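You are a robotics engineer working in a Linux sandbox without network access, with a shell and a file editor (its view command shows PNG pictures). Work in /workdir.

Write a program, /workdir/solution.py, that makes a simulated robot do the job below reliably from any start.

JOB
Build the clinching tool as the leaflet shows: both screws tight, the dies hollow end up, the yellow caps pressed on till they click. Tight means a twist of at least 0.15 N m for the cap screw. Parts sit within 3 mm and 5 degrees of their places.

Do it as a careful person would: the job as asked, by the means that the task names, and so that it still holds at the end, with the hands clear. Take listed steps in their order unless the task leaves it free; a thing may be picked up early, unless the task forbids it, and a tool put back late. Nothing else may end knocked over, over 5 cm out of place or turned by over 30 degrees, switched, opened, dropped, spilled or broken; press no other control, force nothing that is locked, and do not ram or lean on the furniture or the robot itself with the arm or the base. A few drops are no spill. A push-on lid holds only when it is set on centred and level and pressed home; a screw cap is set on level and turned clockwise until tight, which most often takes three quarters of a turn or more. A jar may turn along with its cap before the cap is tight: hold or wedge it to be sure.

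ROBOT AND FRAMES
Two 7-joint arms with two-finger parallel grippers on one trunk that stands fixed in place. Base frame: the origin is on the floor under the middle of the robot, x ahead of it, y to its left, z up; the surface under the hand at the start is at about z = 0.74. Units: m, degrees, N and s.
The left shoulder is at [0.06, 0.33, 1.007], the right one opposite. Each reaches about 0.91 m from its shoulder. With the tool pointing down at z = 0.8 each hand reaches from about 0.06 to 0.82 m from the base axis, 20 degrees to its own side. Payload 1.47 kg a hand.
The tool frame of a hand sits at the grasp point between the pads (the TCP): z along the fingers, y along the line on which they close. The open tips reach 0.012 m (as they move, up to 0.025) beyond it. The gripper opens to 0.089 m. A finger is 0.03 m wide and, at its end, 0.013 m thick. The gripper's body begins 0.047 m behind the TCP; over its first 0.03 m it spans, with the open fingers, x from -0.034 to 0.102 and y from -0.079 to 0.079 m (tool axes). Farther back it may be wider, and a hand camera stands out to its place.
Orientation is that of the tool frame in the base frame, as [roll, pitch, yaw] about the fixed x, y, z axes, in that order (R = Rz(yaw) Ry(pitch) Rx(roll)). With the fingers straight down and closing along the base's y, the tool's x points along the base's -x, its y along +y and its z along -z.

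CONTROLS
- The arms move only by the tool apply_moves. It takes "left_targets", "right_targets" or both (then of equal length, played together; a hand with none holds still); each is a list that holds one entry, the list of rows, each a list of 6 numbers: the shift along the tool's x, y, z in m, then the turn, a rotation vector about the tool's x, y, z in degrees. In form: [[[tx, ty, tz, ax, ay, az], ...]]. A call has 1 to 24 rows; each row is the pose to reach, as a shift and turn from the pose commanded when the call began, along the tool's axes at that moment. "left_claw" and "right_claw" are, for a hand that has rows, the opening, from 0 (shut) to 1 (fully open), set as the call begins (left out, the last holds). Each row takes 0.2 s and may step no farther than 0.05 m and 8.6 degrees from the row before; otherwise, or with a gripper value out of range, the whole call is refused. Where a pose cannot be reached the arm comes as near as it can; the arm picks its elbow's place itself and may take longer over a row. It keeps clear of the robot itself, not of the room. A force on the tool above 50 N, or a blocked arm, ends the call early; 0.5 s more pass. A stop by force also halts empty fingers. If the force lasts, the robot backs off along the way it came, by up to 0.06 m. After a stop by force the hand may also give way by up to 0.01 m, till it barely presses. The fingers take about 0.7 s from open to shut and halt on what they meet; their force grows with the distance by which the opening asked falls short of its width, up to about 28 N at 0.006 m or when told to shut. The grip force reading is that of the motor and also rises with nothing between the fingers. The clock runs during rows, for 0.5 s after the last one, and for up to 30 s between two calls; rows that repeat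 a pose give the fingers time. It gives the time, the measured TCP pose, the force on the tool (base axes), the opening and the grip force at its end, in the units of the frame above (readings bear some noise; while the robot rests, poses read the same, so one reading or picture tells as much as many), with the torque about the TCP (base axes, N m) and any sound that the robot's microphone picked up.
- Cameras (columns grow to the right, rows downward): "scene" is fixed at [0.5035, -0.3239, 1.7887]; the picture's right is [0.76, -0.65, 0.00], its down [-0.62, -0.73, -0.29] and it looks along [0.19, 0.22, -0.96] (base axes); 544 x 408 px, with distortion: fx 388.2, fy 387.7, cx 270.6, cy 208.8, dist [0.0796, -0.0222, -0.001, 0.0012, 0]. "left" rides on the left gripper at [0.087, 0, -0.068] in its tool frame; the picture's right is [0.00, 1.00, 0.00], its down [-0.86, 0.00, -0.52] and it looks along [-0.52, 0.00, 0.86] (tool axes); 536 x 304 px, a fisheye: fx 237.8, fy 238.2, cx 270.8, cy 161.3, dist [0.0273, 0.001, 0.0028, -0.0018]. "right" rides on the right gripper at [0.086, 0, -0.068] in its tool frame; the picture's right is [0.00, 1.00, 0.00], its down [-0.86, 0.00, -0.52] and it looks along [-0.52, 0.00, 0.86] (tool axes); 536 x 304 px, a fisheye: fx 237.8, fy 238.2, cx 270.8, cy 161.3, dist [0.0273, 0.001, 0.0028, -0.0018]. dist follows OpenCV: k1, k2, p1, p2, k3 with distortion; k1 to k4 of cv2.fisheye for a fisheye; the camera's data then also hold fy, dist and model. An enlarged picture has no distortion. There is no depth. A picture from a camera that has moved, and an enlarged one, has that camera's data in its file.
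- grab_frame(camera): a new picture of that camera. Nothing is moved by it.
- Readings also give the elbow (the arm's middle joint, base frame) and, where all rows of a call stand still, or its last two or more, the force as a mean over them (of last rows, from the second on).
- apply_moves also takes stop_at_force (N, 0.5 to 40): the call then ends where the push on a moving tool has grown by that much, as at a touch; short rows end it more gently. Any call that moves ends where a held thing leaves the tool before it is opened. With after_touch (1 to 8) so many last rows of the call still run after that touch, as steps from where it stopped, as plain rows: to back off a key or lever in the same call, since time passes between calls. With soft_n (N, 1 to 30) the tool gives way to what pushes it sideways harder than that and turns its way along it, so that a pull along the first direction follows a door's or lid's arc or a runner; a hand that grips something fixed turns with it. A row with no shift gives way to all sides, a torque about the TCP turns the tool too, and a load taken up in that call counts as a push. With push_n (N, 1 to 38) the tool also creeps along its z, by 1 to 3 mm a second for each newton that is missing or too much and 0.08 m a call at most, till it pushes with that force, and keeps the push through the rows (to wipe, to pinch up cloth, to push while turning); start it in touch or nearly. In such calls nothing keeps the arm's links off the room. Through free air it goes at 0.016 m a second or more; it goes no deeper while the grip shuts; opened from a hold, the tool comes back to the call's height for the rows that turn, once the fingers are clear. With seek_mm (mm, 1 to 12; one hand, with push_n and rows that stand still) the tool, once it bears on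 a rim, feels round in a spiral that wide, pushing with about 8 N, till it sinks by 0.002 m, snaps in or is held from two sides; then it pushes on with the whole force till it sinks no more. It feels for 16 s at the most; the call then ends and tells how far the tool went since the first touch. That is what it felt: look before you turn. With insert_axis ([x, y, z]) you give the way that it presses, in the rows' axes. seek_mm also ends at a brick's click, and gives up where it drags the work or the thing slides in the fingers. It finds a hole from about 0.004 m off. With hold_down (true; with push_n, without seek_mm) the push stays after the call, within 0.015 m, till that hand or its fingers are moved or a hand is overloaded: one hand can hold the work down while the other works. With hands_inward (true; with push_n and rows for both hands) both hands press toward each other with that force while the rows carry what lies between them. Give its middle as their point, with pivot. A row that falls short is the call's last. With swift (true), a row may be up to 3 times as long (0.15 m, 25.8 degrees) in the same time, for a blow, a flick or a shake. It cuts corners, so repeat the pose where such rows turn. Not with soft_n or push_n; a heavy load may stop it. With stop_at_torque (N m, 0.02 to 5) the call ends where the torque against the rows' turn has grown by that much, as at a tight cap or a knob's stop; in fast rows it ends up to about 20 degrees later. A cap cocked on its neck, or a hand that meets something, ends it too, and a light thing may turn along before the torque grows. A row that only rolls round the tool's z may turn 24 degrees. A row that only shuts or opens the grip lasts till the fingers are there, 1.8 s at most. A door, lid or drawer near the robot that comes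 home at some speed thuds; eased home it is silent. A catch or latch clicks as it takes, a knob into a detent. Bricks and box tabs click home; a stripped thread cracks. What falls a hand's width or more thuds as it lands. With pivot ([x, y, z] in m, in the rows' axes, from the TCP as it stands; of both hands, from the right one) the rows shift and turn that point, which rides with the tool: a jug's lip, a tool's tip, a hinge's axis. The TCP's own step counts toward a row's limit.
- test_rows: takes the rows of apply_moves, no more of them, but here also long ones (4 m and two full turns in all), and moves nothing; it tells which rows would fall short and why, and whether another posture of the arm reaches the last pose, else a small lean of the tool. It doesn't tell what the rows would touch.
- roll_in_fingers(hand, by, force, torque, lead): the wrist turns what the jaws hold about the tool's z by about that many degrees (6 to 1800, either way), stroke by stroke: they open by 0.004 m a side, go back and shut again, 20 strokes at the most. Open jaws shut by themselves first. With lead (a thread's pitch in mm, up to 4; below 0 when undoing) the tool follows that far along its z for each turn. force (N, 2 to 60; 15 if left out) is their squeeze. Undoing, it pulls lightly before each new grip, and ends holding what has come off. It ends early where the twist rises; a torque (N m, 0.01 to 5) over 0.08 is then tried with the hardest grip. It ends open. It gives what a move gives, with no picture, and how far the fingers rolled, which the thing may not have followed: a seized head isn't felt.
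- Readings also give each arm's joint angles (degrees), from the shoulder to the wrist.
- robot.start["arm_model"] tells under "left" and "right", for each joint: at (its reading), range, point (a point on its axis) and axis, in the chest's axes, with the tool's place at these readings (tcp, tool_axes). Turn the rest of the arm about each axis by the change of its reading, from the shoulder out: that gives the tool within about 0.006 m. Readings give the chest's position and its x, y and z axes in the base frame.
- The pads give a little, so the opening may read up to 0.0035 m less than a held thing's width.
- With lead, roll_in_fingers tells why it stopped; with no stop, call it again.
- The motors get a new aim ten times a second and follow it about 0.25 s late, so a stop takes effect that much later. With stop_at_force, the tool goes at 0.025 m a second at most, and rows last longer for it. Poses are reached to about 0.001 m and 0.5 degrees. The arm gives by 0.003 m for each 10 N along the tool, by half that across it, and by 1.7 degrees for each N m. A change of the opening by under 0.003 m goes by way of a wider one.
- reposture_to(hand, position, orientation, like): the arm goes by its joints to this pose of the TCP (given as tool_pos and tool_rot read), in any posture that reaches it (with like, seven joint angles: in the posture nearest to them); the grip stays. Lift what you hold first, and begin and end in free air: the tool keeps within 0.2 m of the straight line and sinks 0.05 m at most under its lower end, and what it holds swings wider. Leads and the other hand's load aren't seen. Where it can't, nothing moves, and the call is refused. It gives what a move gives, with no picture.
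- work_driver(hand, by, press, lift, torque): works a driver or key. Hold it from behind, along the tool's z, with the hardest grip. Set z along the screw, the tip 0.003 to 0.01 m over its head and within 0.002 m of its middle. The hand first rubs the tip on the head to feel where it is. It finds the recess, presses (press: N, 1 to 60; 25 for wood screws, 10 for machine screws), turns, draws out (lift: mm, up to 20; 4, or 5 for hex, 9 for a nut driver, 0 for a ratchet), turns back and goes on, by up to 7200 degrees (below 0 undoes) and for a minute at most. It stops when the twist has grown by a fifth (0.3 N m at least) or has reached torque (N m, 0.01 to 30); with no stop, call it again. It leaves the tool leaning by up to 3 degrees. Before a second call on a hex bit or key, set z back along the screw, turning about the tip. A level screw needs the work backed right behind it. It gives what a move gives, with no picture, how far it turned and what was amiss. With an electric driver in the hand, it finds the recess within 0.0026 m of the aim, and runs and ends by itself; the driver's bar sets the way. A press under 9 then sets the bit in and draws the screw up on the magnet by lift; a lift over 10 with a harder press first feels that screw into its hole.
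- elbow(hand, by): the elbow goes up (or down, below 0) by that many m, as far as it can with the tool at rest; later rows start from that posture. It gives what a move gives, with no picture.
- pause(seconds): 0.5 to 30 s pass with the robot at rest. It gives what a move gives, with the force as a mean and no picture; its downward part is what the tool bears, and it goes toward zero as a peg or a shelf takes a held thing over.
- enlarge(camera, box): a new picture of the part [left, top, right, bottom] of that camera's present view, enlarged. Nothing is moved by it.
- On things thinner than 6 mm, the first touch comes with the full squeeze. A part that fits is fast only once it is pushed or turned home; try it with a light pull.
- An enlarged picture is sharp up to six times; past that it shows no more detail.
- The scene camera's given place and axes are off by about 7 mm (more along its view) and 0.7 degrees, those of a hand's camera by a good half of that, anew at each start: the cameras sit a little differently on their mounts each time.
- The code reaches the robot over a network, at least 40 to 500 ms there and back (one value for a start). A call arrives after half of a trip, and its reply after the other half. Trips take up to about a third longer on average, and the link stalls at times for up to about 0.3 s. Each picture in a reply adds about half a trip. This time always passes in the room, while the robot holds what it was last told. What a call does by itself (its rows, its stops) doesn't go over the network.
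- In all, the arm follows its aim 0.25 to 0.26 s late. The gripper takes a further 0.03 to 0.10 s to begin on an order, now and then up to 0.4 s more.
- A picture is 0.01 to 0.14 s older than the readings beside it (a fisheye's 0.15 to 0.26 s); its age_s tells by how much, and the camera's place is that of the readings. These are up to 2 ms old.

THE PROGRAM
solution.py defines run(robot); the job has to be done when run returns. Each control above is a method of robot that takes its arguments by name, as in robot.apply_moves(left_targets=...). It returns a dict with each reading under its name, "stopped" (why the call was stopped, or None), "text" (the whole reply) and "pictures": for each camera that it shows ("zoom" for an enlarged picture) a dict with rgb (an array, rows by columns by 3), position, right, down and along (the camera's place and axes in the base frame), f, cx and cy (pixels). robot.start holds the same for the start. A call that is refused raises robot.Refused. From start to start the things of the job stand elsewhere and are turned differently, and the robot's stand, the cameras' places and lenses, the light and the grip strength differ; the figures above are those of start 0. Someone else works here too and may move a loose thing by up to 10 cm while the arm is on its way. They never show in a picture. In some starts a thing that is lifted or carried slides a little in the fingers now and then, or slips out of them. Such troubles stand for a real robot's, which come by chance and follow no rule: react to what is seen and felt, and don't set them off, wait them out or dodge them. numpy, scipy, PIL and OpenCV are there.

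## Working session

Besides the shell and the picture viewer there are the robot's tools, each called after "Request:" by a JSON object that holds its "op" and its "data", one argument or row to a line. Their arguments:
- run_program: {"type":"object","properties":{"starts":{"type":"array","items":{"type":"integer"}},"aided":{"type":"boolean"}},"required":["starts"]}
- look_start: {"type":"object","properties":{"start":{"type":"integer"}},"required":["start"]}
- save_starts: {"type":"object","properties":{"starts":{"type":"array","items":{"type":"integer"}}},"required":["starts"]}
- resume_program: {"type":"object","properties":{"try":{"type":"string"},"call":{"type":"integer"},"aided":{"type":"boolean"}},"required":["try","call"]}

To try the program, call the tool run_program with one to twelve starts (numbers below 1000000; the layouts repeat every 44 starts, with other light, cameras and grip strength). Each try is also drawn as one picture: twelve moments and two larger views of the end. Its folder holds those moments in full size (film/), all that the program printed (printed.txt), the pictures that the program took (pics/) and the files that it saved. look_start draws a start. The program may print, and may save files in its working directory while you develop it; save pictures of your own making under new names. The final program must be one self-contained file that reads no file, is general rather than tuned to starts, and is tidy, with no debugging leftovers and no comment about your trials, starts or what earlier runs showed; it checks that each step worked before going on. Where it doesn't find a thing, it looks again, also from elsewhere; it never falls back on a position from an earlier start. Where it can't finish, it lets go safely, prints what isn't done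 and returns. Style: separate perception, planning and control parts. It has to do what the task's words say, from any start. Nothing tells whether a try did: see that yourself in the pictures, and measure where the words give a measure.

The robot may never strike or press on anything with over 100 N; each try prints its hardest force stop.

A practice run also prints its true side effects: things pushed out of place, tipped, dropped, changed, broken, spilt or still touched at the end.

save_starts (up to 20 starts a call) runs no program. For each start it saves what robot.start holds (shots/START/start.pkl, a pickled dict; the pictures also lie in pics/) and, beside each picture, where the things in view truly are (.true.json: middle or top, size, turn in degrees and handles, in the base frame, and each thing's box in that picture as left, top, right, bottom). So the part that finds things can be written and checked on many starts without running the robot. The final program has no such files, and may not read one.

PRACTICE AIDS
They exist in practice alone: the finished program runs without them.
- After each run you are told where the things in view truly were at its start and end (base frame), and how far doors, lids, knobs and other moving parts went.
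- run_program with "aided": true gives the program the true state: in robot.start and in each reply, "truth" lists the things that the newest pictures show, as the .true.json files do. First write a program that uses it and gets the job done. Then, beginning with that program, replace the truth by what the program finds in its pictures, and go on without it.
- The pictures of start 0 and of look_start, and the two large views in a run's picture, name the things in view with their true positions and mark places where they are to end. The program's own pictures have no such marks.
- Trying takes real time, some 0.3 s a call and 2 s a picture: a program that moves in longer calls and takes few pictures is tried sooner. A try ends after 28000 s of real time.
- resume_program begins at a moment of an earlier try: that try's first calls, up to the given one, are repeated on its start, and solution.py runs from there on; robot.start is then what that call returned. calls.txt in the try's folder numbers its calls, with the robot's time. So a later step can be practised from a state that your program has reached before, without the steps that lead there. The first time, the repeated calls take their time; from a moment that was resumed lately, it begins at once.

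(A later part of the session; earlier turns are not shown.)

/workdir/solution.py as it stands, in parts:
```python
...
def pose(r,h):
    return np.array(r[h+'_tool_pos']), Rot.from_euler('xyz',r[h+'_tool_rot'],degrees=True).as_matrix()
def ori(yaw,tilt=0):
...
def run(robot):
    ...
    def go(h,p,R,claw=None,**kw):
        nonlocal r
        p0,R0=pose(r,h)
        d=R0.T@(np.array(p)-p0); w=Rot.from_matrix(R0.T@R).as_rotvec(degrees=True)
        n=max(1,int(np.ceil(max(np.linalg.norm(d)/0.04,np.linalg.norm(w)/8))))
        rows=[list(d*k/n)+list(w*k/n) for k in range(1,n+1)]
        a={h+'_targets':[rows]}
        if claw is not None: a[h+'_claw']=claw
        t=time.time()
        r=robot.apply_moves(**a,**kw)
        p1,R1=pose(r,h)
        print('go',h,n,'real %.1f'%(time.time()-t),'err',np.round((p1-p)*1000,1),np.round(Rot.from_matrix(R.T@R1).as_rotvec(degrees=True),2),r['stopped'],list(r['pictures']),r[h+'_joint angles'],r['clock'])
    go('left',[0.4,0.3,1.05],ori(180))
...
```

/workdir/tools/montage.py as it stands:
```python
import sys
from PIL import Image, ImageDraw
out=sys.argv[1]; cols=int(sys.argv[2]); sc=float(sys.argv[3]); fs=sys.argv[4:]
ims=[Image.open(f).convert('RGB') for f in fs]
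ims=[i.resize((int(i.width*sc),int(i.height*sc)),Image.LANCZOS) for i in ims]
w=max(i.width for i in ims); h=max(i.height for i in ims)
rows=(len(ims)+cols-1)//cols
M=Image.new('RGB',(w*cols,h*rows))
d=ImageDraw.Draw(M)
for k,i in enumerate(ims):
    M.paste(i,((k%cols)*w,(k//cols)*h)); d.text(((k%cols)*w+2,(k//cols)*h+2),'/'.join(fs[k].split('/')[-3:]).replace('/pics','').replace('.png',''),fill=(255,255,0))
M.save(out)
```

View /workdir/tmp/a.png

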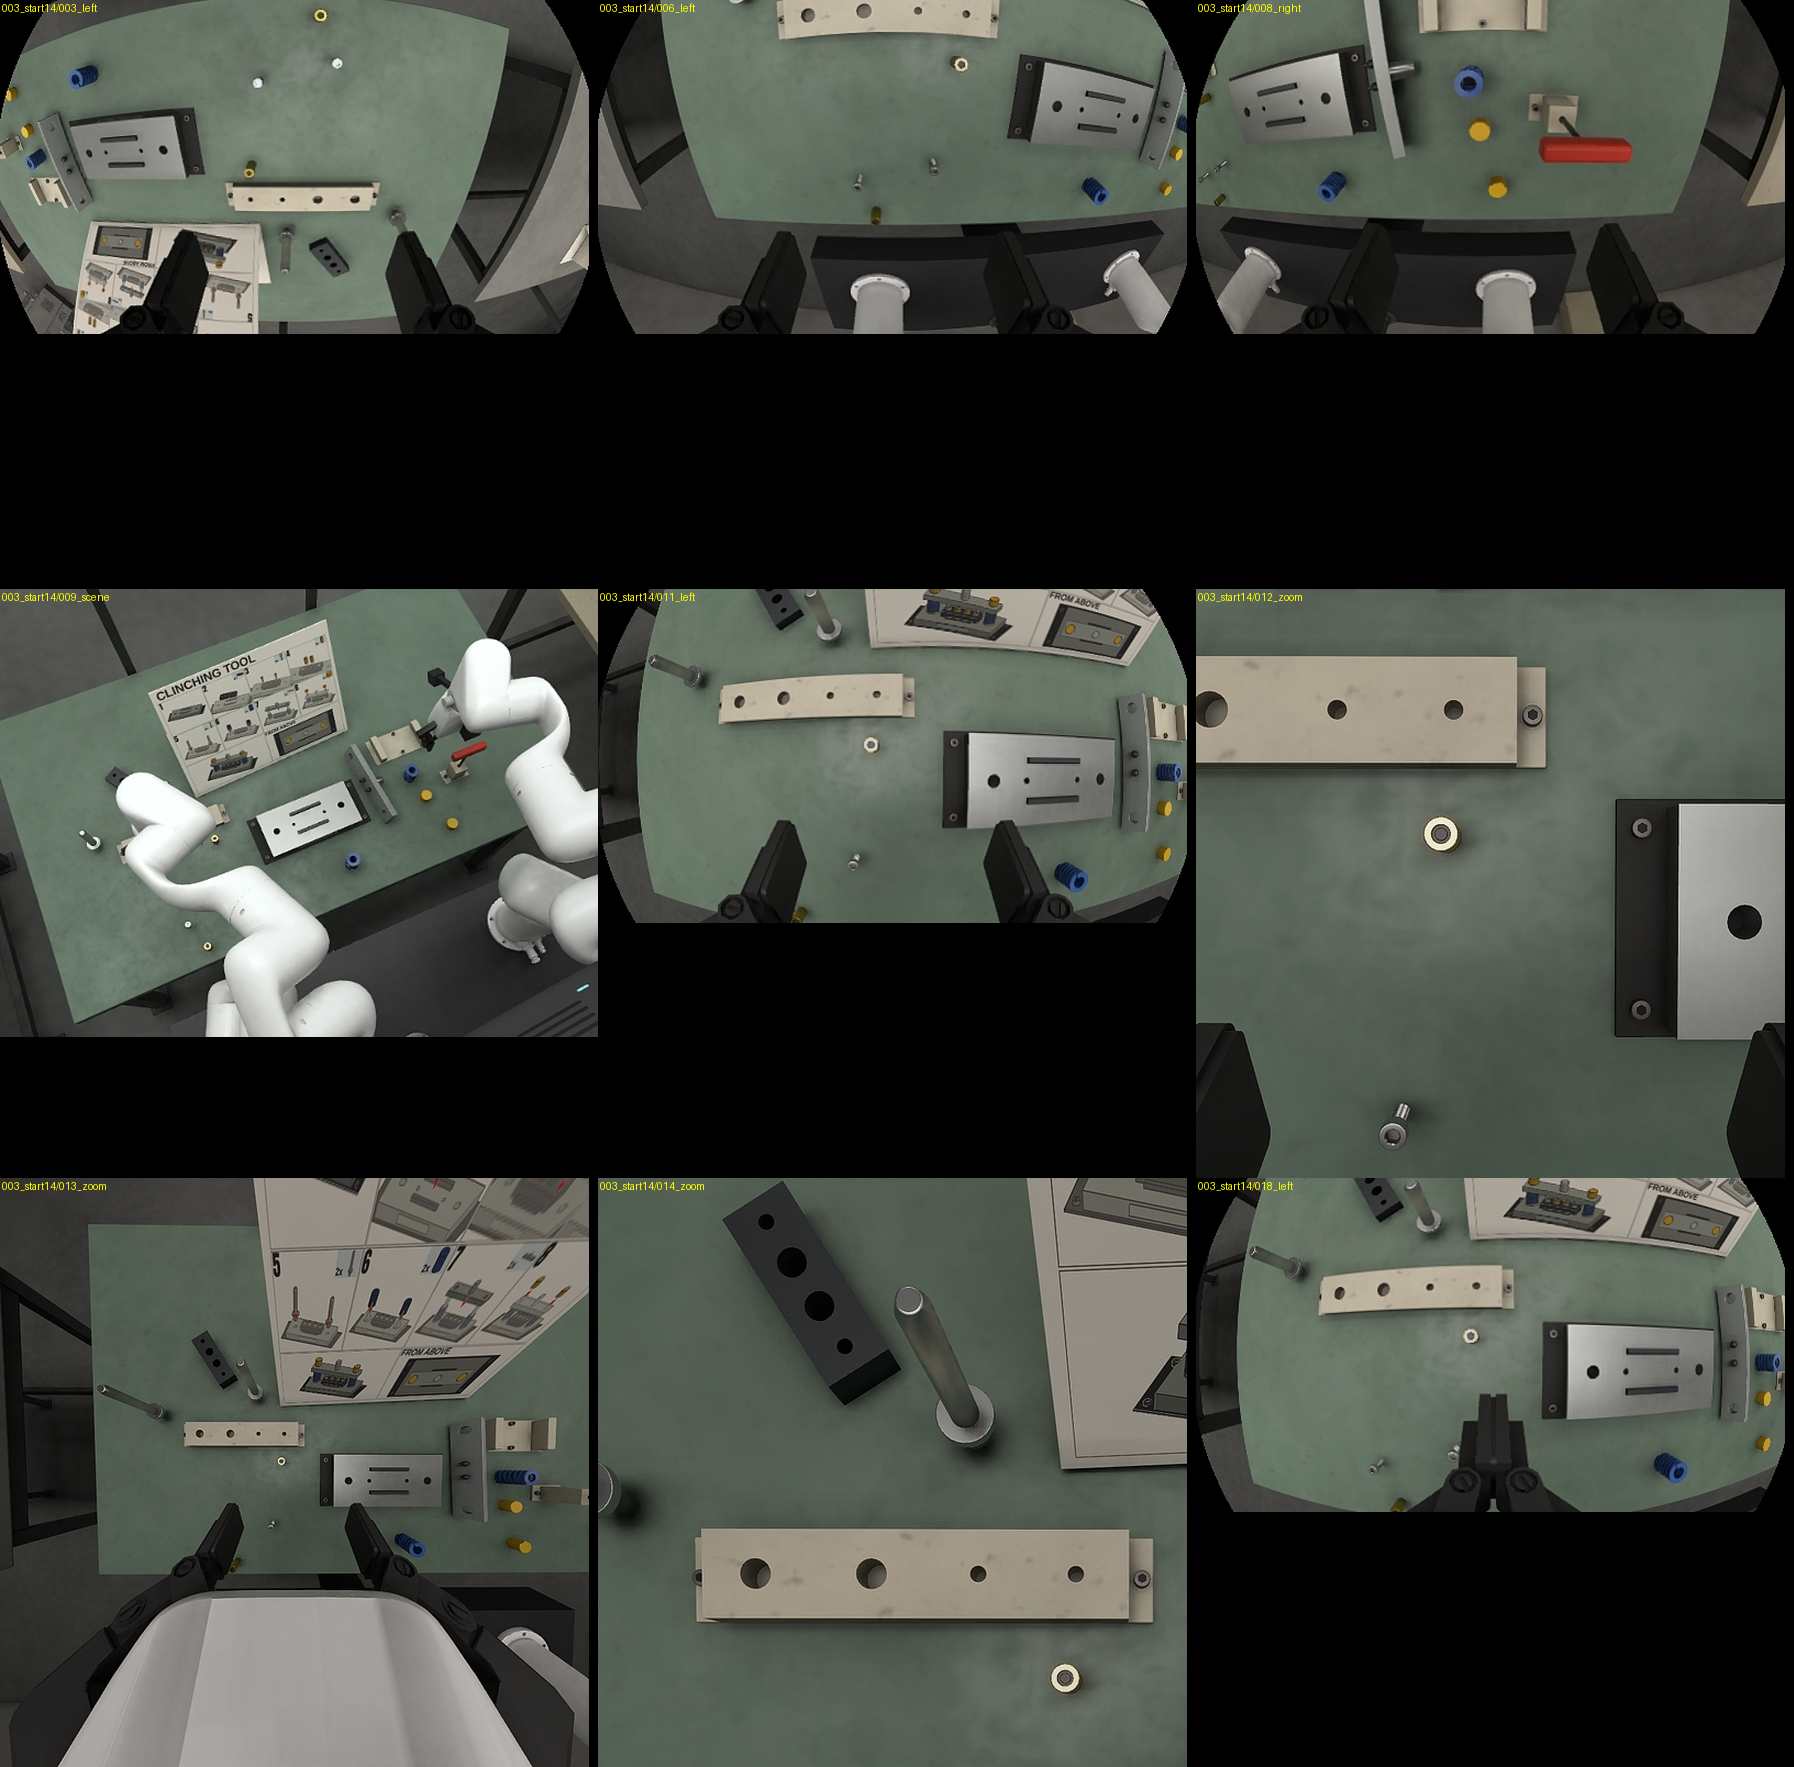

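```bash
cd /workdir; ls -l --time-style=full-iso runs/003_start14/pics/{000_left,022_scene}.png runs/003_start1/pics/{000_left,022_scene}.png runs/003_start*/printed.txt; cat runs/003_start14/pics/012_zoom.json; echo
cat > tools/explib.py <<'EOF'
import numpy as np, time, os, pickle
from scipy.spatial.transform import Rotation as Rot
def pose(r,h):
    return np.array(r[h+'_tool_pos']), Rot.from_euler('xyz',r[h+'_tool_rot'],degrees=True).as_matrix()
def ori(yaw,tilt=0):
    return (Rot.from_euler('z',yaw,degrees=True)*Rot.from_euler('x',180,degrees=True)*Rot.from_euler('y',tilt,degrees=True)).as_matrix()
CAM=np.array([0.087,0,-0.068]); ALONG=np.array([-0.517,0,0.856])
class X:
    def __init__(s,robot):
        s.robot=robot; s.r=robot.start; s.cmd={h:pose(s.r,h) for h in('left','right')}; s.log=[]
    def rep(s,h,p,R):
        s.r=s.robot.reposture_to(hand=h,position=list(p),orientation=list(Rot.from_matrix(R).as_euler('xyz',degrees=True)))
        s.cmd[h]=(np.array(p),R)
    def go(s,h,p,R=None,claw=None,hold=0,step=0.04,tag='',**kw):
        p0,R0=s.cmd[h]; p=np.array(p,float)
        if R is None: R=R0
        d=R0.T@(p-p0); w=Rot.from_matrix(R0.T@R).as_rotvec(degrees=True)
        n=min(24-hold,max(1,int(np.ceil(max(np.linalg.norm(d)/step,np.linalg.norm(w)/8)))))
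        rows=[list(d*k/n)+list(w*k/n) for k in range(1,n+1)]
        rows+=[rows[-1]]*hold
        a={h+'_targets':[rows]}
        if claw is not None: a[h+'_claw']=claw
        s.r=r=s.robot.apply_moves(**a,**kw)
        s.cmd[h]=(p,R)
        s.show(h,'go %s %d'%(tag,n))
        if r['stopped']: s.cmd[h]=pose(r,h)
        return r
    def show(s,h,tag):
        r=s.r; p,R=s.cmd[h]; p1,R1=pose(r,h)
        extra={k:v for k,v in r.items() if not k.startswith(('left_','right_','chest')) and k not in('text','truth','pictures','clock','stopped')}
        print(tag,h[0],'t',r['clock'],'pos',p1,'err',np.round((p1-p)*1000,1),np.round(Rot.from_matrix(R1@R.T).as_rotvec(degrees=True),2),'F',r[h+'_wrist_force'],r[h+'_ft_torque'],'gap',r[h+'_finger_gap'],r[h+'_grasp_force'],r['stopped'] or '',extra or '')
        s.log.append((tag,h,p,R,{k:v for k,v in r.items() if k!='pictures'}))
    def pause(s,h,t):
        s.r=s.robot.pause(seconds=t); s.show(h,'pause')
    def view(s,h,target,yaw,tilt,dist,half=90,tag=''):
        R=ori(yaw,tilt); p=np.array(target)-dist*R@ALONG-R@CAM
        s.go(h,p,R,hold=2,tag=tag)
        return s.zoom(h,[270-half,161-half,270+half,161+half],tag)
    def zoom(s,h,box,tag=''):
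        q=s.robot.enlarge(camera=h,box=box)
        s.log.append(('pic',h,tag,q['pictures']['zoom'],{k:v for k,v in s.r.items() if k!='pictures'}))
        return q
    def save(s):
        pickle.dump(s.log,open('log.pkl','wb'))
EOF
python3 - <<'EOF'
import json,numpy as np
c=json.load(open('/workdir/runs/003_start14/pics/013_zoom.json'))
def bp(u,v,z):
    d=np.array(c['along'])+np.array(c['right'])*(u-c['cx'])/c['f']+np.array(c['down'])*(v-c['cy'])/c['f']
    p=np.array(c['position']); return p+d*(z-p[2])/d[2]
print(bp(348/1.1,(1480-1178)/1.1,0.77),bp(428/1.1,(1480-1178)/1.1,0.77))
print(bp(245/1.1,(1434-1178)/1.1,0.76),bp(520/1.1,(1434-1178)/1.1,0.75))
EOF
cp tools/explib.py solution.py; cat >> solution.py <<'EOF'
def run(robot):
    x=X(robot)
    x.rep('left',[0.4,0.35,1.0],ori(0)); x.rep('right',[0.3,-0.5,1.05],ori(-20))
    h='left'
    x.pause(h,0.5); x.pause(h,1)
    x.go(h,[0.4,0.2,0.95],ori(0,20)); x.pause(h,0.5); x.pause(h,1);x.pause(h,2)
    for k in range(3): x.go(h,[0.4,0.2,0.95])
    for k in range(1,6): x.go(h,[0.4+0.0005*k,0.2,0.95])
    for k in range(4,-1,-1): x.go(h,[0.4+0.0005*k,0.2,0.95])
    for k in range(1,5): x.go(h,[0.4,0.2+0.0005*k,0.95])
    for k in range(1,4): x.go(h,[0.4,0.202,0.95-0.01*k],hold=1)
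    B=[0.46,0.0,0.77]
    for yaw,tilt,d in [(0,30,0.3),(0,30,0.22),(-60,30,0.24),(-110,20,0.24),(-60,0,0.24),(0,0,0.24),(40,10,0.24),(40,40,0.26),(-20,45,0.26)]:
        x.view(h,B,yaw,tilt,d,half=120,tag='base')
    x.go(h,[0.35,0.35,1.0],ori(0,20))
    h='right'
    x.go(h,[0.35,-0.2,1.0],ori(20,20))
    for yaw,tilt,d in [(0,30,0.3),(0,30,0.22),(60,30,0.24),(110,20,0.24),(60,0,0.24),(0,0,0.24),(-40,10,0.24),(-40,40,0.26),(20,45,0.26)]:
        x.view(h,B,yaw,tilt,d,half=120,tag='base')
    x.save()
EOF
```

```text
-rw-r--r-- 1 agent agent 211279 1970-01-01 00:00:00.000000000 +0000 runs/003_start1/pics/000_left.png
-rw-r--r-- 1 agent agent 311932 1970-01-01 00:00:00.000000000 +0000 runs/003_start1/pics/022_scene.png
-rw-r--r-- 1 agent agent   6267 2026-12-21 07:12:22.848981339 +0000 runs/003_start1/printed.txt
-rw-r--r-- 1 agent agent 211787 1970-01-01 00:00:00.000000000 +0000 runs/003_start14/pics/000_left.png
-rw-r--r-- 1 agent agent 298763 1970-01-01 00:00:00.000000000 +0000 runs/003_start14/pics/022_scene.png
-rw-r--r-- 1 agent agent   6326 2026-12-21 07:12:24.016981339 +0000 runs/003_start14/printed.txt
{"position": [0.4922, 0.199, 1.0513], "right": [0.0003, -1.0, 0.0008], "down": [-0.9997, -0.0004, 0.0274], "along": [-0.0274, -0.0007, -0.9997], "f": 566.2, "cx": 276.3, "cy": 268.9, "age_s": 0.225}
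[0.46934361 0.08910884 0.77      ] [ 0.46938079 -0.07506767  0.77      ]
[0.56536906 0.30290228 0.76      ] [ 0.56819241 -0.29241916  0.75      ]
```

Request:
{"op": "run_program", "data": {
  "starts": [14]
}}

```text
start 14: the program ran to its end; ended at 93 s after 66 calls; force stops 0; side effects: none; picture: runs/004_start14/film.png
truly, at the start (base frame, m): die block middle [0.73, 0.37, 0.749], turned -148.0 degrees; clinch die middle [0.284, 0.328, 0.755], turned 116.0 degrees; guide pillar middle [0.615, 0.488, 0.792], turned -86.0 degrees; die spring middle [0.477, -0.276, 0.762], turned 143.0 degrees; clinch die middle [0.511, 0.225, 0.755], turned 163.0 degrees; guide pillar middle [0.655, 0.28, 0.792], turned -4.0 degrees; die spring middle [0.332, -0.05, 0.762], turned 32.0 degrees; punch plate middle [0.493, -0.179, 0.76], turned 3.0 degrees; cap screw middle [0.372, 0.247, 0.756], turned -7.0 degrees; stop cap middle [0.412, -0.286, 0.75], turned -140.0 degrees; cap screw middle [0.346, 0.351, 0.756], turned -178.0 degrees; stop cap middle [0.323, -0.309, 0.75], turned -98.0 degrees; t-handle hex key middle [0.44, -0.382, 0.811], turned -90.0 degrees; leaflet middle [0.74, 0.024, 0.873], turned -87.0 degrees
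truly, at the end (base frame, m): die block middle [0.73, 0.37, 0.749], turned -148.0 degrees; clinch die middle [0.284, 0.328, 0.755], turned 116.0 degrees; guide pillar middle [0.615, 0.488, 0.792], turned -86.0 degrees; die spring middle [0.477, -0.276, 0.762], turned 143.0 degrees; clinch die middle [0.511, 0.225, 0.755], turned 163.0 degrees; guide pillar middle [0.655, 0.28, 0.792], turned -4.0 degrees; die spring middle [0.332, -0.05, 0.762], turned 32.0 degrees; punch plate middle [0.493, -0.179, 0.76], turned 3.0 degrees; cap screw middle [0.372, 0.247, 0.756], turned -7.0 degrees; stop cap middle [0.412, -0.286, 0.75], turned -140.0 degrees; cap screw middle [0.346, 0.351, 0.756], turned -178.0 degrees; stop cap middle [0.323, -0.309, 0.75], turned -98.0 degrees; leaflet middle [0.74, 0.024, 0.873], turned -87.0 degrees; t-handle hex key middle [0.44, -0.382, 0.811], turned -90.0 degrees
 0.0261 0.9129] err [-0.2  0.2  0.1] [ 0.17  0.05 -0.16] F [-0.7, -1.0, 0.8] [0.02, -0.04, 0.02] gap 0.0889 0.1  {"left joints allow a turn about the tool's z of": [280.0, -200.0]}
go  9 l t 65.4 pos [0.3486 0.3508 1.0001] err [-1.4  0.8  0.1] [ 0.09 -0.1  -0.07] F [0.9, -0.4, 0.0] [0.03, -0.01, 0.02] gap 0.0889 0.0  {"left joints allow a turn about the tool's z of": [230.0, -240.0]}
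go  8 r t 67.9 pos [ 0.3506 -0.199   0.9977] err [ 0.6  1.  -2.3] [ 0.03 -0.09 -0.2 ] F [0.0, 0.2, 0.0] [0.0, 0.01, 0.02] gap 0.0888 0.1  {"right joints allow a turn about the tool's z of": [220.0, -230.0]}
go base 6 r t 70.2 pos [0.4243 0.001  0.9678] err [-0.3  1.   0.2] [-0.17  0.1   0.1 ] F [0.8, -0.1, 0.8] [0.02, -0.03, -0.03] gap 0.0888 0.1  {"right joints allow a turn about the tool's z of": [80.0, -240.0]}
go base 3 r t 72.3 pos [4.214e-01 7.000e-04 8.872e-01] err [-1.6  0.7 -0.4] [0.09 0.1  0.05] F [0.6, -0.8, 0.4] [0.01, -0.02, 0.01] gap 0.0888 0.1  {"right joints allow a turn about the tool's z of": [110.0, -260.0]}
go base 8 r t 75.5 pos [ 0.4425 -0.0303  0.908 ] err [0.8 1.4 0.4] [0.  0.2 0.1] F [0.4, -0.5, 0.3] [0.0, -0.01, -0.01] gap 0.0888 0.1  {"right joints allow a turn about the tool's z of": [250.0, -110.0]}
go base 7 r t 78.5 pos [ 0.4645 -0.0109  0.9117] err [ 0.3  0.5 -0.1] [ 0.19 -0.23 -0.  ] F [0.2, -0.1, -1.1] [0.01, 0.0, -0.01] gap 0.0888 0.1  {"right joints allow a turn about the tool's z of": [260.0, -140.0]}
go base 7 r t 81.4 pos [0.4785 0.0317 0.9073] err [-0.  -0.4 -0.1] [-0.01 -0.22 -0.  ] F [-0.1, 0.0, -0.1] [0.02, -0.01, -0.01] gap 0.0888 0.0  {"right joints allow a turn about the tool's z of": [190.0, -190.0]}
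go base 8 r t 84.5 pos [ 0.4977 -0.      0.908 ] err [ 0.6 -0.   0.6] [ 0.   0.  -0.1] F [1.1, 0.5, -0.2] [0.01, 0.0, -0.01] gap 0.0888 0.0  {"right joints allow a turn about the tool's z of": [140.0, -250.0]}
go base 6 r t 87.3 pos [ 0.4698 -0.009   0.9116] err [ 0.1 -0.9 -0.2] [0.14 0.01 0.12] F [-0.3, 0.1, 0.1] [-0.03, 0.02, -0.03] gap 0.0888 0.1  {"right joints allow a turn about the tool's z of": [80.0, -290.0]}
go base 4 r t 89.6 pos [0.4123 0.0413 0.9191] err [0.6 0.8 0.2] [ 0.06 -0.05 -0.04] F [-0.2, 0.8, 0.0] [-0.02, -0.02, -0.02] gap 0.0888 0.0  {"right joints allow a turn about the tool's z of": [50.0, -310.0]}
go base 8 r t 92.7 pos [ 0.3887 -0.0252  0.9119] err [-0.1  0.7 -0.9] [-0.1   0.07  0.13] F [0.0, -0.4, -0.6] [-0.03, -0.02, -0.03] gap 0.0888 0.0  {"right joints allow a turn about the tool's z of": [60.0, -280.0]}
```

```bash
cd /workdir; head -26 runs/004_start14/printed.txt | sed 's/ F .*//'; python3 tools/montage.py tmp/a.png 3 0.9 $(ls runs/004_start14/pics/*zoom.png | head -9)
```

```text
pause l t 7.7 pos [0.3996 0.3499 1.    ] err [-0.4 -0.1  0. ] [ 0.2 -0.  -0.1]
pause l t 9.5 pos [0.3997 0.3499 1.    ] err [-0.3 -0.1  0. ] [ 0.2 -0.  -0.1]
go  4 l t 11.1 pos [0.4011 0.1989 0.9492] err [ 1.1 -1.1 -0.8] [0.38 0.2  0.24]
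pause l t 12.3 pos [0.4006 0.1981 0.9491] err [ 0.6 -1.9 -0.9] [0.19 0.2  0.07]
pause l t 14.1 pos [0.4006 0.198  0.9491] err [ 0.6 -2.  -0.9] [0.19 0.2  0.07]
pause l t 16.8 pos [0.4006 0.198  0.9491] err [ 0.6 -2.  -0.9] [0.19 0.2  0.07]
go  1 l t 17.8 pos [0.4006 0.198  0.9491] err [ 0.6 -2.  -0.9] [0.19 0.2  0.07]
go  1 l t 18.7 pos [0.4006 0.198  0.9491] err [ 0.6 -2.  -0.9] [0.19 0.2  0.07]
go  1 l t 19.7 pos [0.4006 0.198  0.9491] err [ 0.6 -2.  -0.9] [0.19 0.2  0.07]
go  1 l t 20.7 pos [0.4008 0.1991 0.9495] err [ 0.3 -0.9 -0.5] [0.19 0.2  0.07]
go  1 l t 21.6 pos [0.4008 0.1991 0.9495] err [-0.2 -0.9 -0.5] [0.19 0.2  0.07]
go  1 l t 22.6 pos [0.4019 0.1983 0.9494] err [ 0.4 -1.7 -0.6] [0.19 0.2  0.07]
go  1 l t 23.5 pos [0.4023 0.1996 0.9494] err [ 0.3 -0.4 -0.6] [0.19 0.2  0.07]
go  1 l t 24.5 pos [0.4023 0.1996 0.9494] err [-0.2 -0.4 -0.6] [0.19 0.2  0.07]
go  1 l t 25.5 pos [0.4023 0.1995 0.9494] err [ 0.3 -0.5 -0.6] [0.19 0.2  0.07]
go  1 l t 26.4 pos [0.4023 0.1996 0.9494] err [ 0.8 -0.4 -0.6] [0.19 0.2  0.07]
go  1 l t 27.4 pos [0.4023 0.1996 0.9494] err [ 1.3 -0.4 -0.6] [0.19 0.2  0.07]
go  1 l t 28.3 pos [0.4011 0.199  0.9493] err [ 0.6 -1.  -0.7] [0.19 0.2  0.07]
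go  1 l t 29.3 pos [0.4011 0.1989 0.9493] err [ 1.1 -1.1 -0.7] [0.19 0.2  0.07]
go  1 l t 30.2 pos [0.4006 0.2003 0.9495] err [ 0.6 -0.2 -0.5] [0.19 0.2  0.07]
go  1 l t 31.2 pos [0.3999 0.2016 0.9494] err [-0.1  0.6 -0.6] [0.19 0.2  0.07]
go  1 l t 32.2 pos [0.4    0.2016 0.9494] err [ 0.   0.1 -0.6] [0.19 0.2  0.07]
go  1 l t 33.1 pos [0.4    0.2016 0.9493] err [ 0.  -0.4 -0.7] [0.19 0.2  0.07]
go  1 l t 34.3 pos [0.4003 0.2021 0.9401] err [0.3 0.1 0.1] [0.19 0.2  0.07]
go  1 l t 35.4 pos [0.4003 0.2019 0.9303] err [ 0.3 -0.1  0.3] [ 0.  -0.2  0.1]
go  1 l t 36.6 pos [0.3997 0.2017 0.9198] err [-0.3 -0.3 -0.2] [ 0.  -0.2  0.1]
```

View /workdir/tmp/a.png

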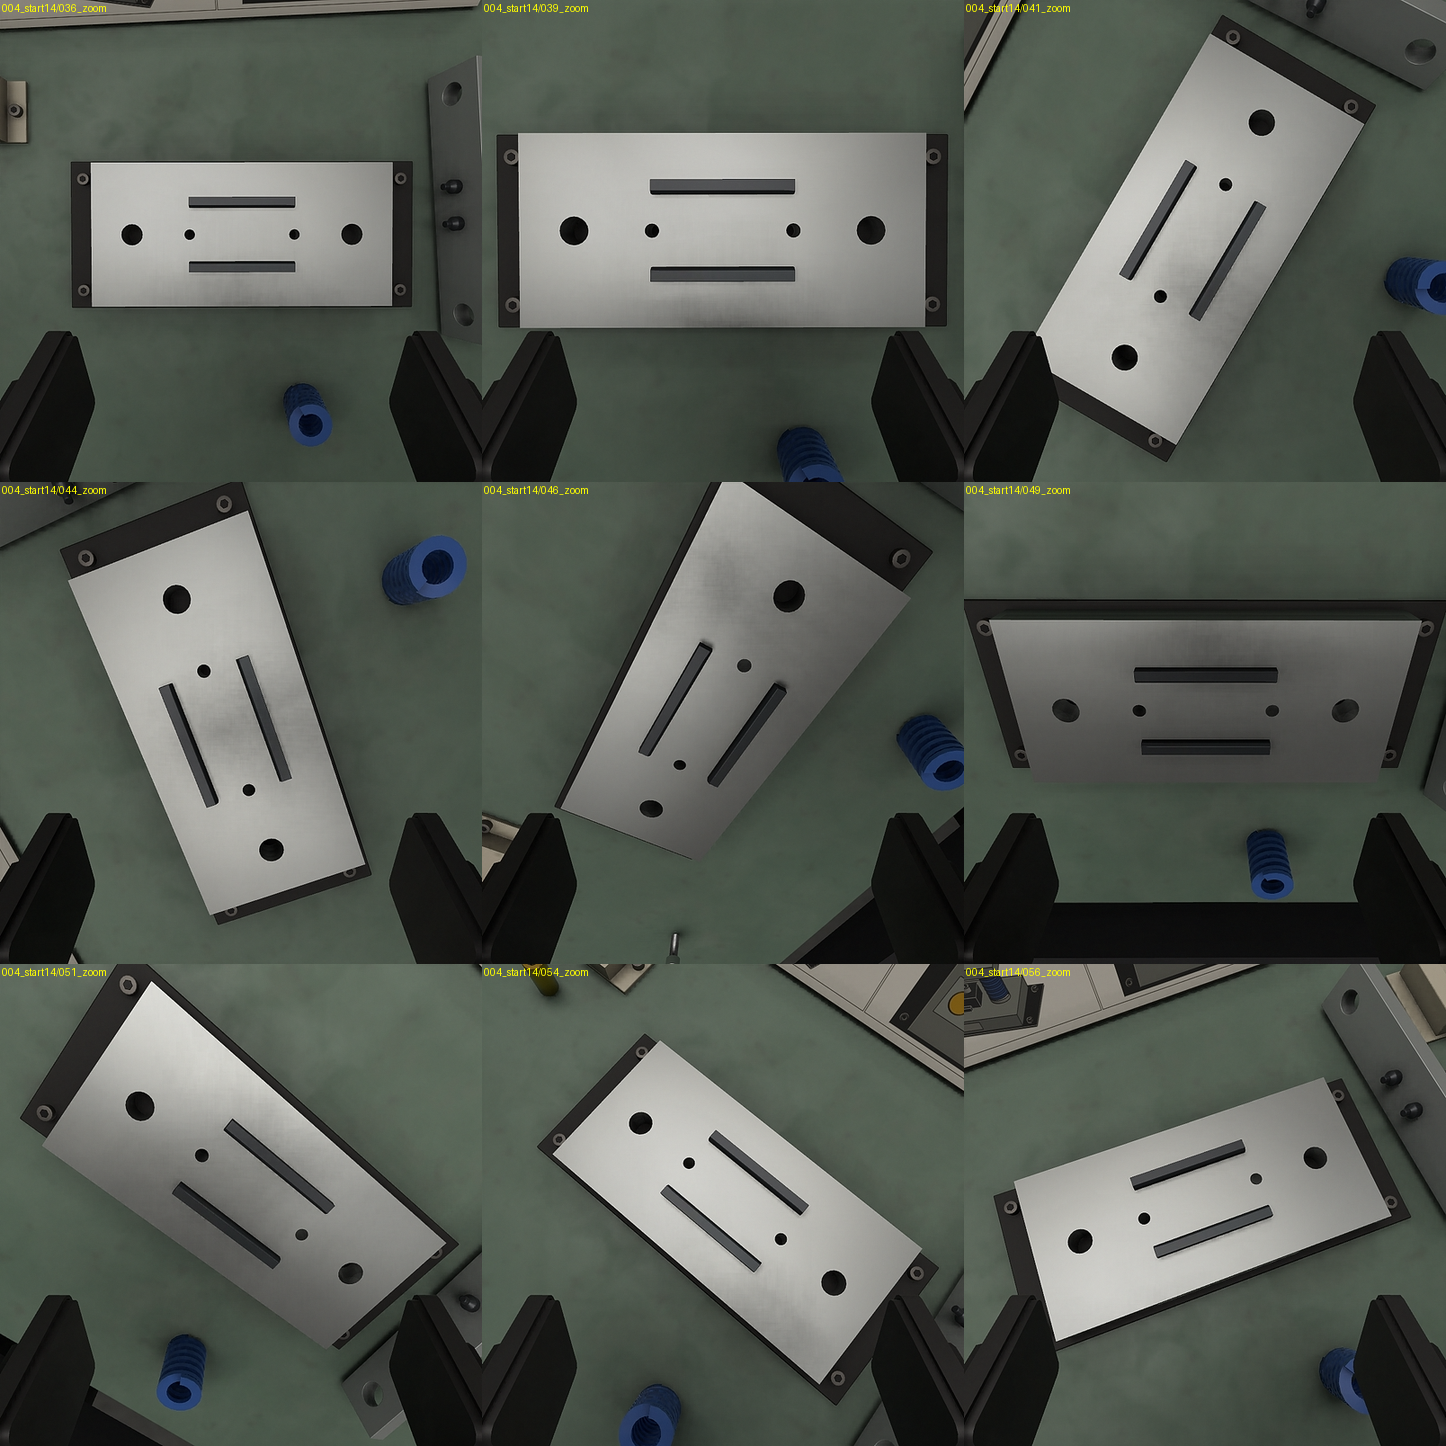

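```bash
cd /workdir; cp tools/explib.py solution.py; cat >> solution.py <<'EOF'
def run(robot):
    x=X(robot); t0=time.time()
    x.rep('left',[0.4,0.35,1.0],ori(0)); x.rep('right',[0.3,-0.5,1.05],ori(-20))
    h='left'
    B=[0.469,0.007,0.77]
    for yaw,tilt,d in [(0,30,0.22),(-110,20,0.24),(0,-10,0.26),(40,40,0.26)]:
        x.view(h,B,yaw,tilt,d,half=120,tag='base')
    for tag,P,half,views in [('screw',[0.372,0.247,0.756],45,[(0,30,0.22),(0,-15,0.24),(-80,-15,0.24)]),
                       ('die',[0.511,0.225,0.755],45,[(-80,-15,0.24),(0,-15,0.24),(0,30,0.22)]),
                       ('rack',[0.565,0.303,0.755],100,[(0,30,0.27),(-50,0,0.3)]),
                       ('pillar',[0.615,0.488,0.792],62,[(40,30,0.26),(40,-15,0.26),(90,-15,0.26),(160,-15,0.26)]),
                       ('block',[0.73,0.37,0.75],62,[(130,10,0.28),(60,30,0.27),(0,45,0.28)])]:
        for yaw,tilt,d in views: x.view(h,P,yaw,tilt,d,half=half,tag=tag)
    x.go(h,[0.35,0.35,1.0],ori(0,20))
    h='right'
    x.go(h,[0.35,-0.2,1.0],ori(20,20))
    for yaw,tilt,d in [(0,30,0.22),(110,20,0.24),(0,-10,0.26),(-40,40,0.26)]:
        x.view(h,B,yaw,tilt,d,half=120,tag='base')
    for tag,P,half,views in [('spring',[0.332,-0.05,0.762],45,[(0,30,0.22),(0,-15,0.24),(80,-15,0.24)]),
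                       ('plate',[0.493,-0.179,0.76],105,[(90,-15,0.26),(90,30,0.26),(0,0,0.28),(-90,-15,0.26),(-90,10,0.26)]),
                       ('rest',[0.568,-0.292,0.755],70,[(-90,0,0.28),(0,30,0.27),(0,0,0.28)]),
                       ('cap',[0.323,-0.309,0.75],45,[(0,30,0.26),(0,-15,0.3),(80,-15,0.3)]),
                       ('key',[0.44,-0.382,0.81],70,[(80,-15,0.3),(0,-15,0.3),(0,30,0.3)])]:
        for yaw,tilt,d in views: x.view(h,P,yaw,tilt,d,half=half,tag=tag)
    # gripper seen by the other hand
    x.go('right',[0.40,-0.22,1.12],ori(-90,-10)); x.go('right',[0.40,-0.20,1.12],ori(-90,-50),hold=2)
    x.go('left',[0.40,0.12,1.0],ori(0,0),hold=2)
    x.zoom('right',[150,41,390,281],'gripside')
    x.go('left',[0.40,0.12,1.0],ori(0,0),hold=5,claw=0.2)
    x.zoom('right',[150,41,390,281],'gripside')
    x.go('left',[0.40,0.12,1.0],ori(90,0),hold=2)
    x.zoom('right',[150,41,390,281],'gripfront')
    for c in (0,0.35,0.5,0.75,1):
        x.go('left',[0.40,0.12,1.0],ori(90,0),hold=5,claw=c)
        x.zoom('right',[150,41,390,281],'gripfront')
    x.save(); print('real',time.time()-t0)
EOF
```

```text
(no output)
```

Request:
{"op": "run_program", "data": {
  "starts": [14],
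  "aided": true
}}

```text
start 14: the program ran to its end; ended at 171 s after 102 calls; force stops 0; side effects: none; picture: runs/005_start14/film.png
truly, at the start (base frame, m): die block middle [0.73, 0.37, 0.749], turned -148.0 degrees; clinch die middle [0.284, 0.328, 0.755], turned 116.0 degrees; guide pillar middle [0.615, 0.488, 0.792], turned -86.0 degrees; die spring middle [0.477, -0.276, 0.762], turned 143.0 degrees; clinch die middle [0.511, 0.225, 0.755], turned 163.0 degrees; guide pillar middle [0.655, 0.28, 0.792], turned -4.0 degrees; die spring middle [0.332, -0.05, 0.762], turned 32.0 degrees; punch plate middle [0.493, -0.179, 0.76], turned 3.0 degrees; cap screw middle [0.372, 0.247, 0.756], turned -7.0 degrees; stop cap middle [0.412, -0.286, 0.75], turned -140.0 degrees; cap screw middle [0.346, 0.351, 0.756], turned -178.0 degrees; stop cap middle [0.323, -0.309, 0.75], turned -98.0 degrees; t-handle hex key middle [0.44, -0.382, 0.811], turned -90.0 degrees; leaflet middle [0.74, 0.024, 0.873], turned -87.0 degrees
truly, at the end (base frame, m): die block middle [0.73, 0.37, 0.749], turned -148.0 degrees; clinch die middle [0.284, 0.328, 0.755], turned 116.0 degrees; guide pillar middle [0.615, 0.488, 0.792], turned -86.0 degrees; die spring middle [0.477, -0.276, 0.762], turned 143.0 degrees; clinch die middle [0.511, 0.225, 0.755], turned 163.0 degrees; guide pillar middle [0.655, 0.28, 0.792], turned -4.0 degrees; die spring middle [0.332, -0.05, 0.762], turned 32.0 degrees; punch plate middle [0.493, -0.179, 0.76], turned 3.0 degrees; cap screw middle [0.372, 0.247, 0.756], turned -7.0 degrees; stop cap middle [0.412, -0.286, 0.75], turned -140.0 degrees; cap screw middle [0.346, 0.351, 0.756], turned -178.0 degrees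; stop cap middle [0.323, -0.309, 0.75], turned -98.0 degrees; t-handle hex key middle [0.44, -0.382, 0.811], turned -90.0 degrees; leaflet middle [0.74, 0.024, 0.873], turned -87.0 degrees
r [ 37.1   4.  -12.8] [ 0.1   3.   -0.03] F [0.1, 0.8, 0.0] [0.02, -0.01, 0.02] gap 0.0888 0.1  {"right joints allow a turn about the tool's z of": [220.0, -160.0]}
go key 6 r t 142.2 pos [ 0.4439 -0.3788  1.0049] err [39.3  3.2 -2.7] [ 0.   2.8 -0.1] F [-0.5, 0.7, -0.6] [0.01, 0.01, 0.02] gap 0.0888 0.1  {"right joints allow a turn about the tool's z of": [230.0, -160.0]}
go  13 r t 145.9 pos [ 0.4434 -0.217   1.1172] err [43.4  3.  -2.8] [0.01 2.86 0.  ] F [0.2, -0.1, 0.4] [0.0, -0.02, -0.01] gap 0.0888 0.0  {"right joints allow a turn about the tool's z of": [130.0, -270.0]}
go  6 r t 148.3 pos [ 0.4451 -0.1972  1.1174] err [45.1  2.8 -2.6] [-0.1   3.03 -0.  ] F [-0.8, -0.3, 0.3] [-0.01, 0.0, 0.03] gap 0.0888 0.0  {"right joints allow a turn about the tool's z of": [110.0, -240.0]}
go  6 l t 150.7 pos [0.3971 0.1044 0.9839] err [ -2.9 -15.6 -16.1] [ 1.62 -1.98  1.43] F [0.0, -0.3, -0.3] [-0.01, -0.02, -0.02] gap 0.0889 0.1  {"left joints allow a turn about the tool's z of": [260.0, -130.0]}
go  1 l t 153.6 pos [0.397  0.1043 0.9838] err [ -3.  -15.7 -16.2] [ 1.52 -1.98  1.43] F [0.2, -0.2, -0.7] [0.02, 0.0, 0.03] gap 0.0176 0.1  {"left joints allow a turn about the tool's z of": [260.0, -130.0]}
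go  12 l t 157.6 pos [0.3985 0.1057 0.9834] err [ -1.5 -14.3 -16.6] [ 1.53 -2.28  1.37] F [-0.1, 1.5, 0.3] [-0.03, 0.0, -0.03] gap 0.0176 0.2  {"left joints allow a turn about the tool's z of": [350.0, -40.0]}
go  1 l t 160.1 pos [0.3985 0.1057 0.9834] err [ -1.5 -14.3 -16.6] [ 1.53 -2.28  1.27] F [0.6, 0.3, -0.3] [0.02, -0.02, -0.02] gap 0.0001 22.6  {"left joints allow a turn about the tool's z of": [350.0, -40.0]}
go  1 l t 162.8 pos [0.3985 0.1057 0.9834] err [ -1.5 -14.3 -16.6] [ 1.53 -2.28  1.27] F [-0.7, 0.2, -0.7] [-0.01, 0.02, 0.0] gap 0.0309 0.0  {"left joints allow a turn about the tool's z of": [350.0, -40.0]}
go  1 l t 165.4 pos [0.3985 0.1057 0.9834] err [ -1.5 -14.3 -16.6] [ 1.53 -2.28  1.27] F [0.1, 0.6, -0.5] [0.01, -0.01, 0.01] gap 0.0448 0.1  {"left joints allow a turn about the tool's z of": [350.0, -40.0]}
go  1 l t 168.1 pos [0.3985 0.1057 0.9834] err [ -1.5 -14.3 -16.6] [ 1.53 -2.28  1.27] F [-0.2, -0.1, -0.7] [-0.02, 0.0, -0.01] gap 0.067 0.0  {"left joints allow a turn about the tool's z of": [350.0, -40.0]}
go  1 l t 170.7 pos [0.3985 0.1057 0.9834] err [ -1.5 -14.3 -16.6] [ 1.53 -2.28  1.27] F [-0.4, 0.3, 0.3] [-0.01, -0.04, 0.01] gap 0.089 0.0  {"left joints allow a turn about the tool's z of": [350.0, -40.0]}
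real 197.91687774658203
```

```bash
cd /workdir; ls runs; sed 's/ F .*{/ {/' runs/005_start14/printed.txt | cut -c1-110 | awk '{print}' | grep -v "err \[ *-\?[01]\.[0-9]* *-\?[01]\.[0-9]* *-\?[01]\.[0-9]* *\]" ; ls runs/005_start14/pics/*zoom.png | wc -l
```

```text
002_start0
003_start1
003_start14
004_start14
005_start14
go screw 8 l t 26.0 pos [0.3389 0.2366 0.8738] err [  3.9 -10.4   0.2] [-0.25 -0.4   1.45] {'left hand out of 
go screw 6 l t 28.8 pos [0.4456 0.2392 0.8817] err [ 2.2 -7.8  2.5] [ 0.2  -0.2   1.45] {"left joints allow a 
go screw 10 l t 32.3 pos [0.389  0.1683 0.8816] err [ 4.6 -8.4  2.4] [ 0.07 -0.38  1.6 ] {"left joints allow a
go die 4 l t 34.6 pos [0.5284 0.1482 0.8806] err [ 5.  -6.5  2.4] [ 0.17 -0.36  1.6 ] {"left joints allow a tu
go die 10 l t 38.2 pos [0.5867 0.2202 0.8819] err [ 4.3 -4.8  3.7] [ 0.3  -0.4   1.42] {"left joints allow a t
go die 6 l t 40.9 pos [0.478  0.2179 0.8769] err [ 4.  -7.1  4.3] [ 0.  -0.4  1.3] {"left joints allow a turn 
go rack 3 l t 43.0 pos [0.5321 0.2955 0.9255] err [ 3.1 -7.5  2.9] [ 0.  -0.3  1.3] {"left joints allow a turn
go rack 8 l t 46.2 pos [0.612  0.2468 0.947 ] err [ 3.2 -4.   3.2] [ 0.19 -0.37  1.4 ] {"left joints allow a t
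go pillar 12 l t 50.6 pos [0.5839 0.461  0.9536] err [-3.4 -3.7  4. ] [ 0.13 -0.42  1.4 ] {"left joints allow 
go pillar 6 l t 52.9 pos [0.6714 0.537  0.9333] err [-9.3 -6.2  4.3] [ 1.53 -2.38  1.39] {'left hand out of re
go pillar 7 l t 55.9 pos [0.6043 0.5668 0.9327] err [-10.7  -7.    3.7] [ 1.82 -2.21  1.66] {"left joints allo
go pillar 9 l t 59.2 pos [0.5256 0.5081 0.928 ] err [-8.8 -9.2 -1. ] [ 1.74 -2.    1.45] {"left joints allow a
go block 6 l t 61.9 pos [0.706  0.3861 0.933 ] err [-6.6 -4.6  3.9] [ 1.8  -2.22  1.5 ] {"left joints allow a 
go block 10 l t 65.5 pos [0.7079 0.3347 0.92  ] err [-4.1 -4.1  2.4] [ 1.78 -2.16  1.48] {"left joints allow a
go block 8 l t 68.6 pos [0.6442 0.3645 0.9118] err [-5.2 -5.5 -0.4] [ 1.73 -2.01  1.2 ] {"left joints allow a 
go  8 l t 71.9 pos [0.3416 0.334  0.9881] err [ -8.4 -16.  -11.9] [ 1.88 -2.39  1.22] {"left joints allow a tu
go cap 9 r t 127.3 pos [ 0.3181 -0.3084  0.9106] err [31.3  0.6  3. ] [ 0.   2.9 -0. ] {'right hand out of rea
go cap 6 r t 130.1 pos [ 0.472  -0.3073  0.909 ] err [34.4  1.7 -5.7] [-0.28  3.   -0.11] {"right joints allow
go cap 10 r t 133.6 pos [ 0.3774 -0.1936  0.915 ] err [34.5  2.5  0.3] [0.07 2.83 0.04] {"right joints allow a
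go key 4 r t 135.9 pos [ 0.4981 -0.2647  0.9693] err [38.2  4.4 -5.4] [0.09 2.92 0.01] {"right joints allow a 
go key 10 r t 139.5 pos [ 0.5917 -0.378   0.9619] err [ 37.1   4.  -12.8] [ 0.1   3.   -0.03] {"right joints a
go key 6 r t 142.2 pos [ 0.4439 -0.3788  1.0049] err [39.3  3.2 -2.7] [ 0.   2.8 -0.1] {"right joints allow a 
go  13 r t 145.9 pos [ 0.4434 -0.217   1.1172] err [43.4  3.  -2.8] [0.01 2.86 0.  ] {"right joints allow a tu
go  6 r t 148.3 pos [ 0.4451 -0.1972  1.1174] err [45.1  2.8 -2.6] [-0.1   3.03 -0.  ] {"right joints allow a 
go  6 l t 150.7 pos [0.3971 0.1044 0.9839] err [ -2.9 -15.6 -16.1] [ 1.62 -1.98  1.43] {"left joints allow a t
go  1 l t 153.6 pos [0.397  0.1043 0.9838] err [ -3.  -15.7 -16.2] [ 1.52 -1.98  1.43] {"left joints allow a t
go  12 l t 157.6 pos [0.3985 0.1057 0.9834] err [ -1.5 -14.3 -16.6] [ 1.53 -2.28  1.37] {"left joints allow a 
go  1 l t 160.1 pos [0.3985 0.1057 0.9834] err [ -1.5 -14.3 -16.6] [ 1.53 -2.28  1.27] {"left joints allow a t
go  1 l t 162.8 pos [0.3985 0.1057 0.9834] err [ -1.5 -14.3 -16.6] [ 1.53 -2.28  1.27] {"left joints allow a t
go  1 l t 165.4 pos [0.3985 0.1057 0.9834] err [ -1.5 -14.3 -16.6] [ 1.53 -2.28  1.27] {"left joints allow a t
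go  1 l t 168.1 pos [0.3985 0.1057 0.9834] err [ -1.5 -14.3 -16.6] [ 1.53 -2.28  1.27] {"left joints allow a t
go  1 l t 170.7 pos [0.3985 0.1057 0.9834] err [ -1.5 -14.3 -16.6] [ 1.53 -2.28  1.27] {"left joints allow a t
real 197.91687774658203
48
```

```bash
cd /workdir; grep -o "{'\(left\|right\) hand out.*" runs/005_start14/printed.txt | cut -c1-400; F=($(ls runs/005_start14/pics/*zoom.png)); python3 tools/montage.py tmp/a.png 4 0.8 ${F[@]:4:15} ${F[23]};  python3 tools/montage.py tmp/b.png 4 0.8 ${F[@]:24:16}; python3 tools/montage.py tmp/c.png 4 0.85 ${F[@]:40:8}
```

```text
{'left hand out of reach, approached as far as the arm can': "row 8 (row 8: the arm would meet the robot's body; short by 0.011 m and 1.0 degrees)", "left joints allow a turn about the tool's z of": [250.0, -120.0]}
{'left hand out of reach, approached as far as the arm can': 'row 6 (row 6: the arm is stretched; short by 0.006 m and 2.0 degrees)', "left joints allow a turn about the tool's z of": [210.0, -150.0]}
{'right hand out of reach, approached as far as the arm can': "row 9 (row 9: the arm would meet the robot's body; short by 0.034 m and 3.0 degrees)", "right joints allow a turn about the tool's z of": [140.0, -230.0]}
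```

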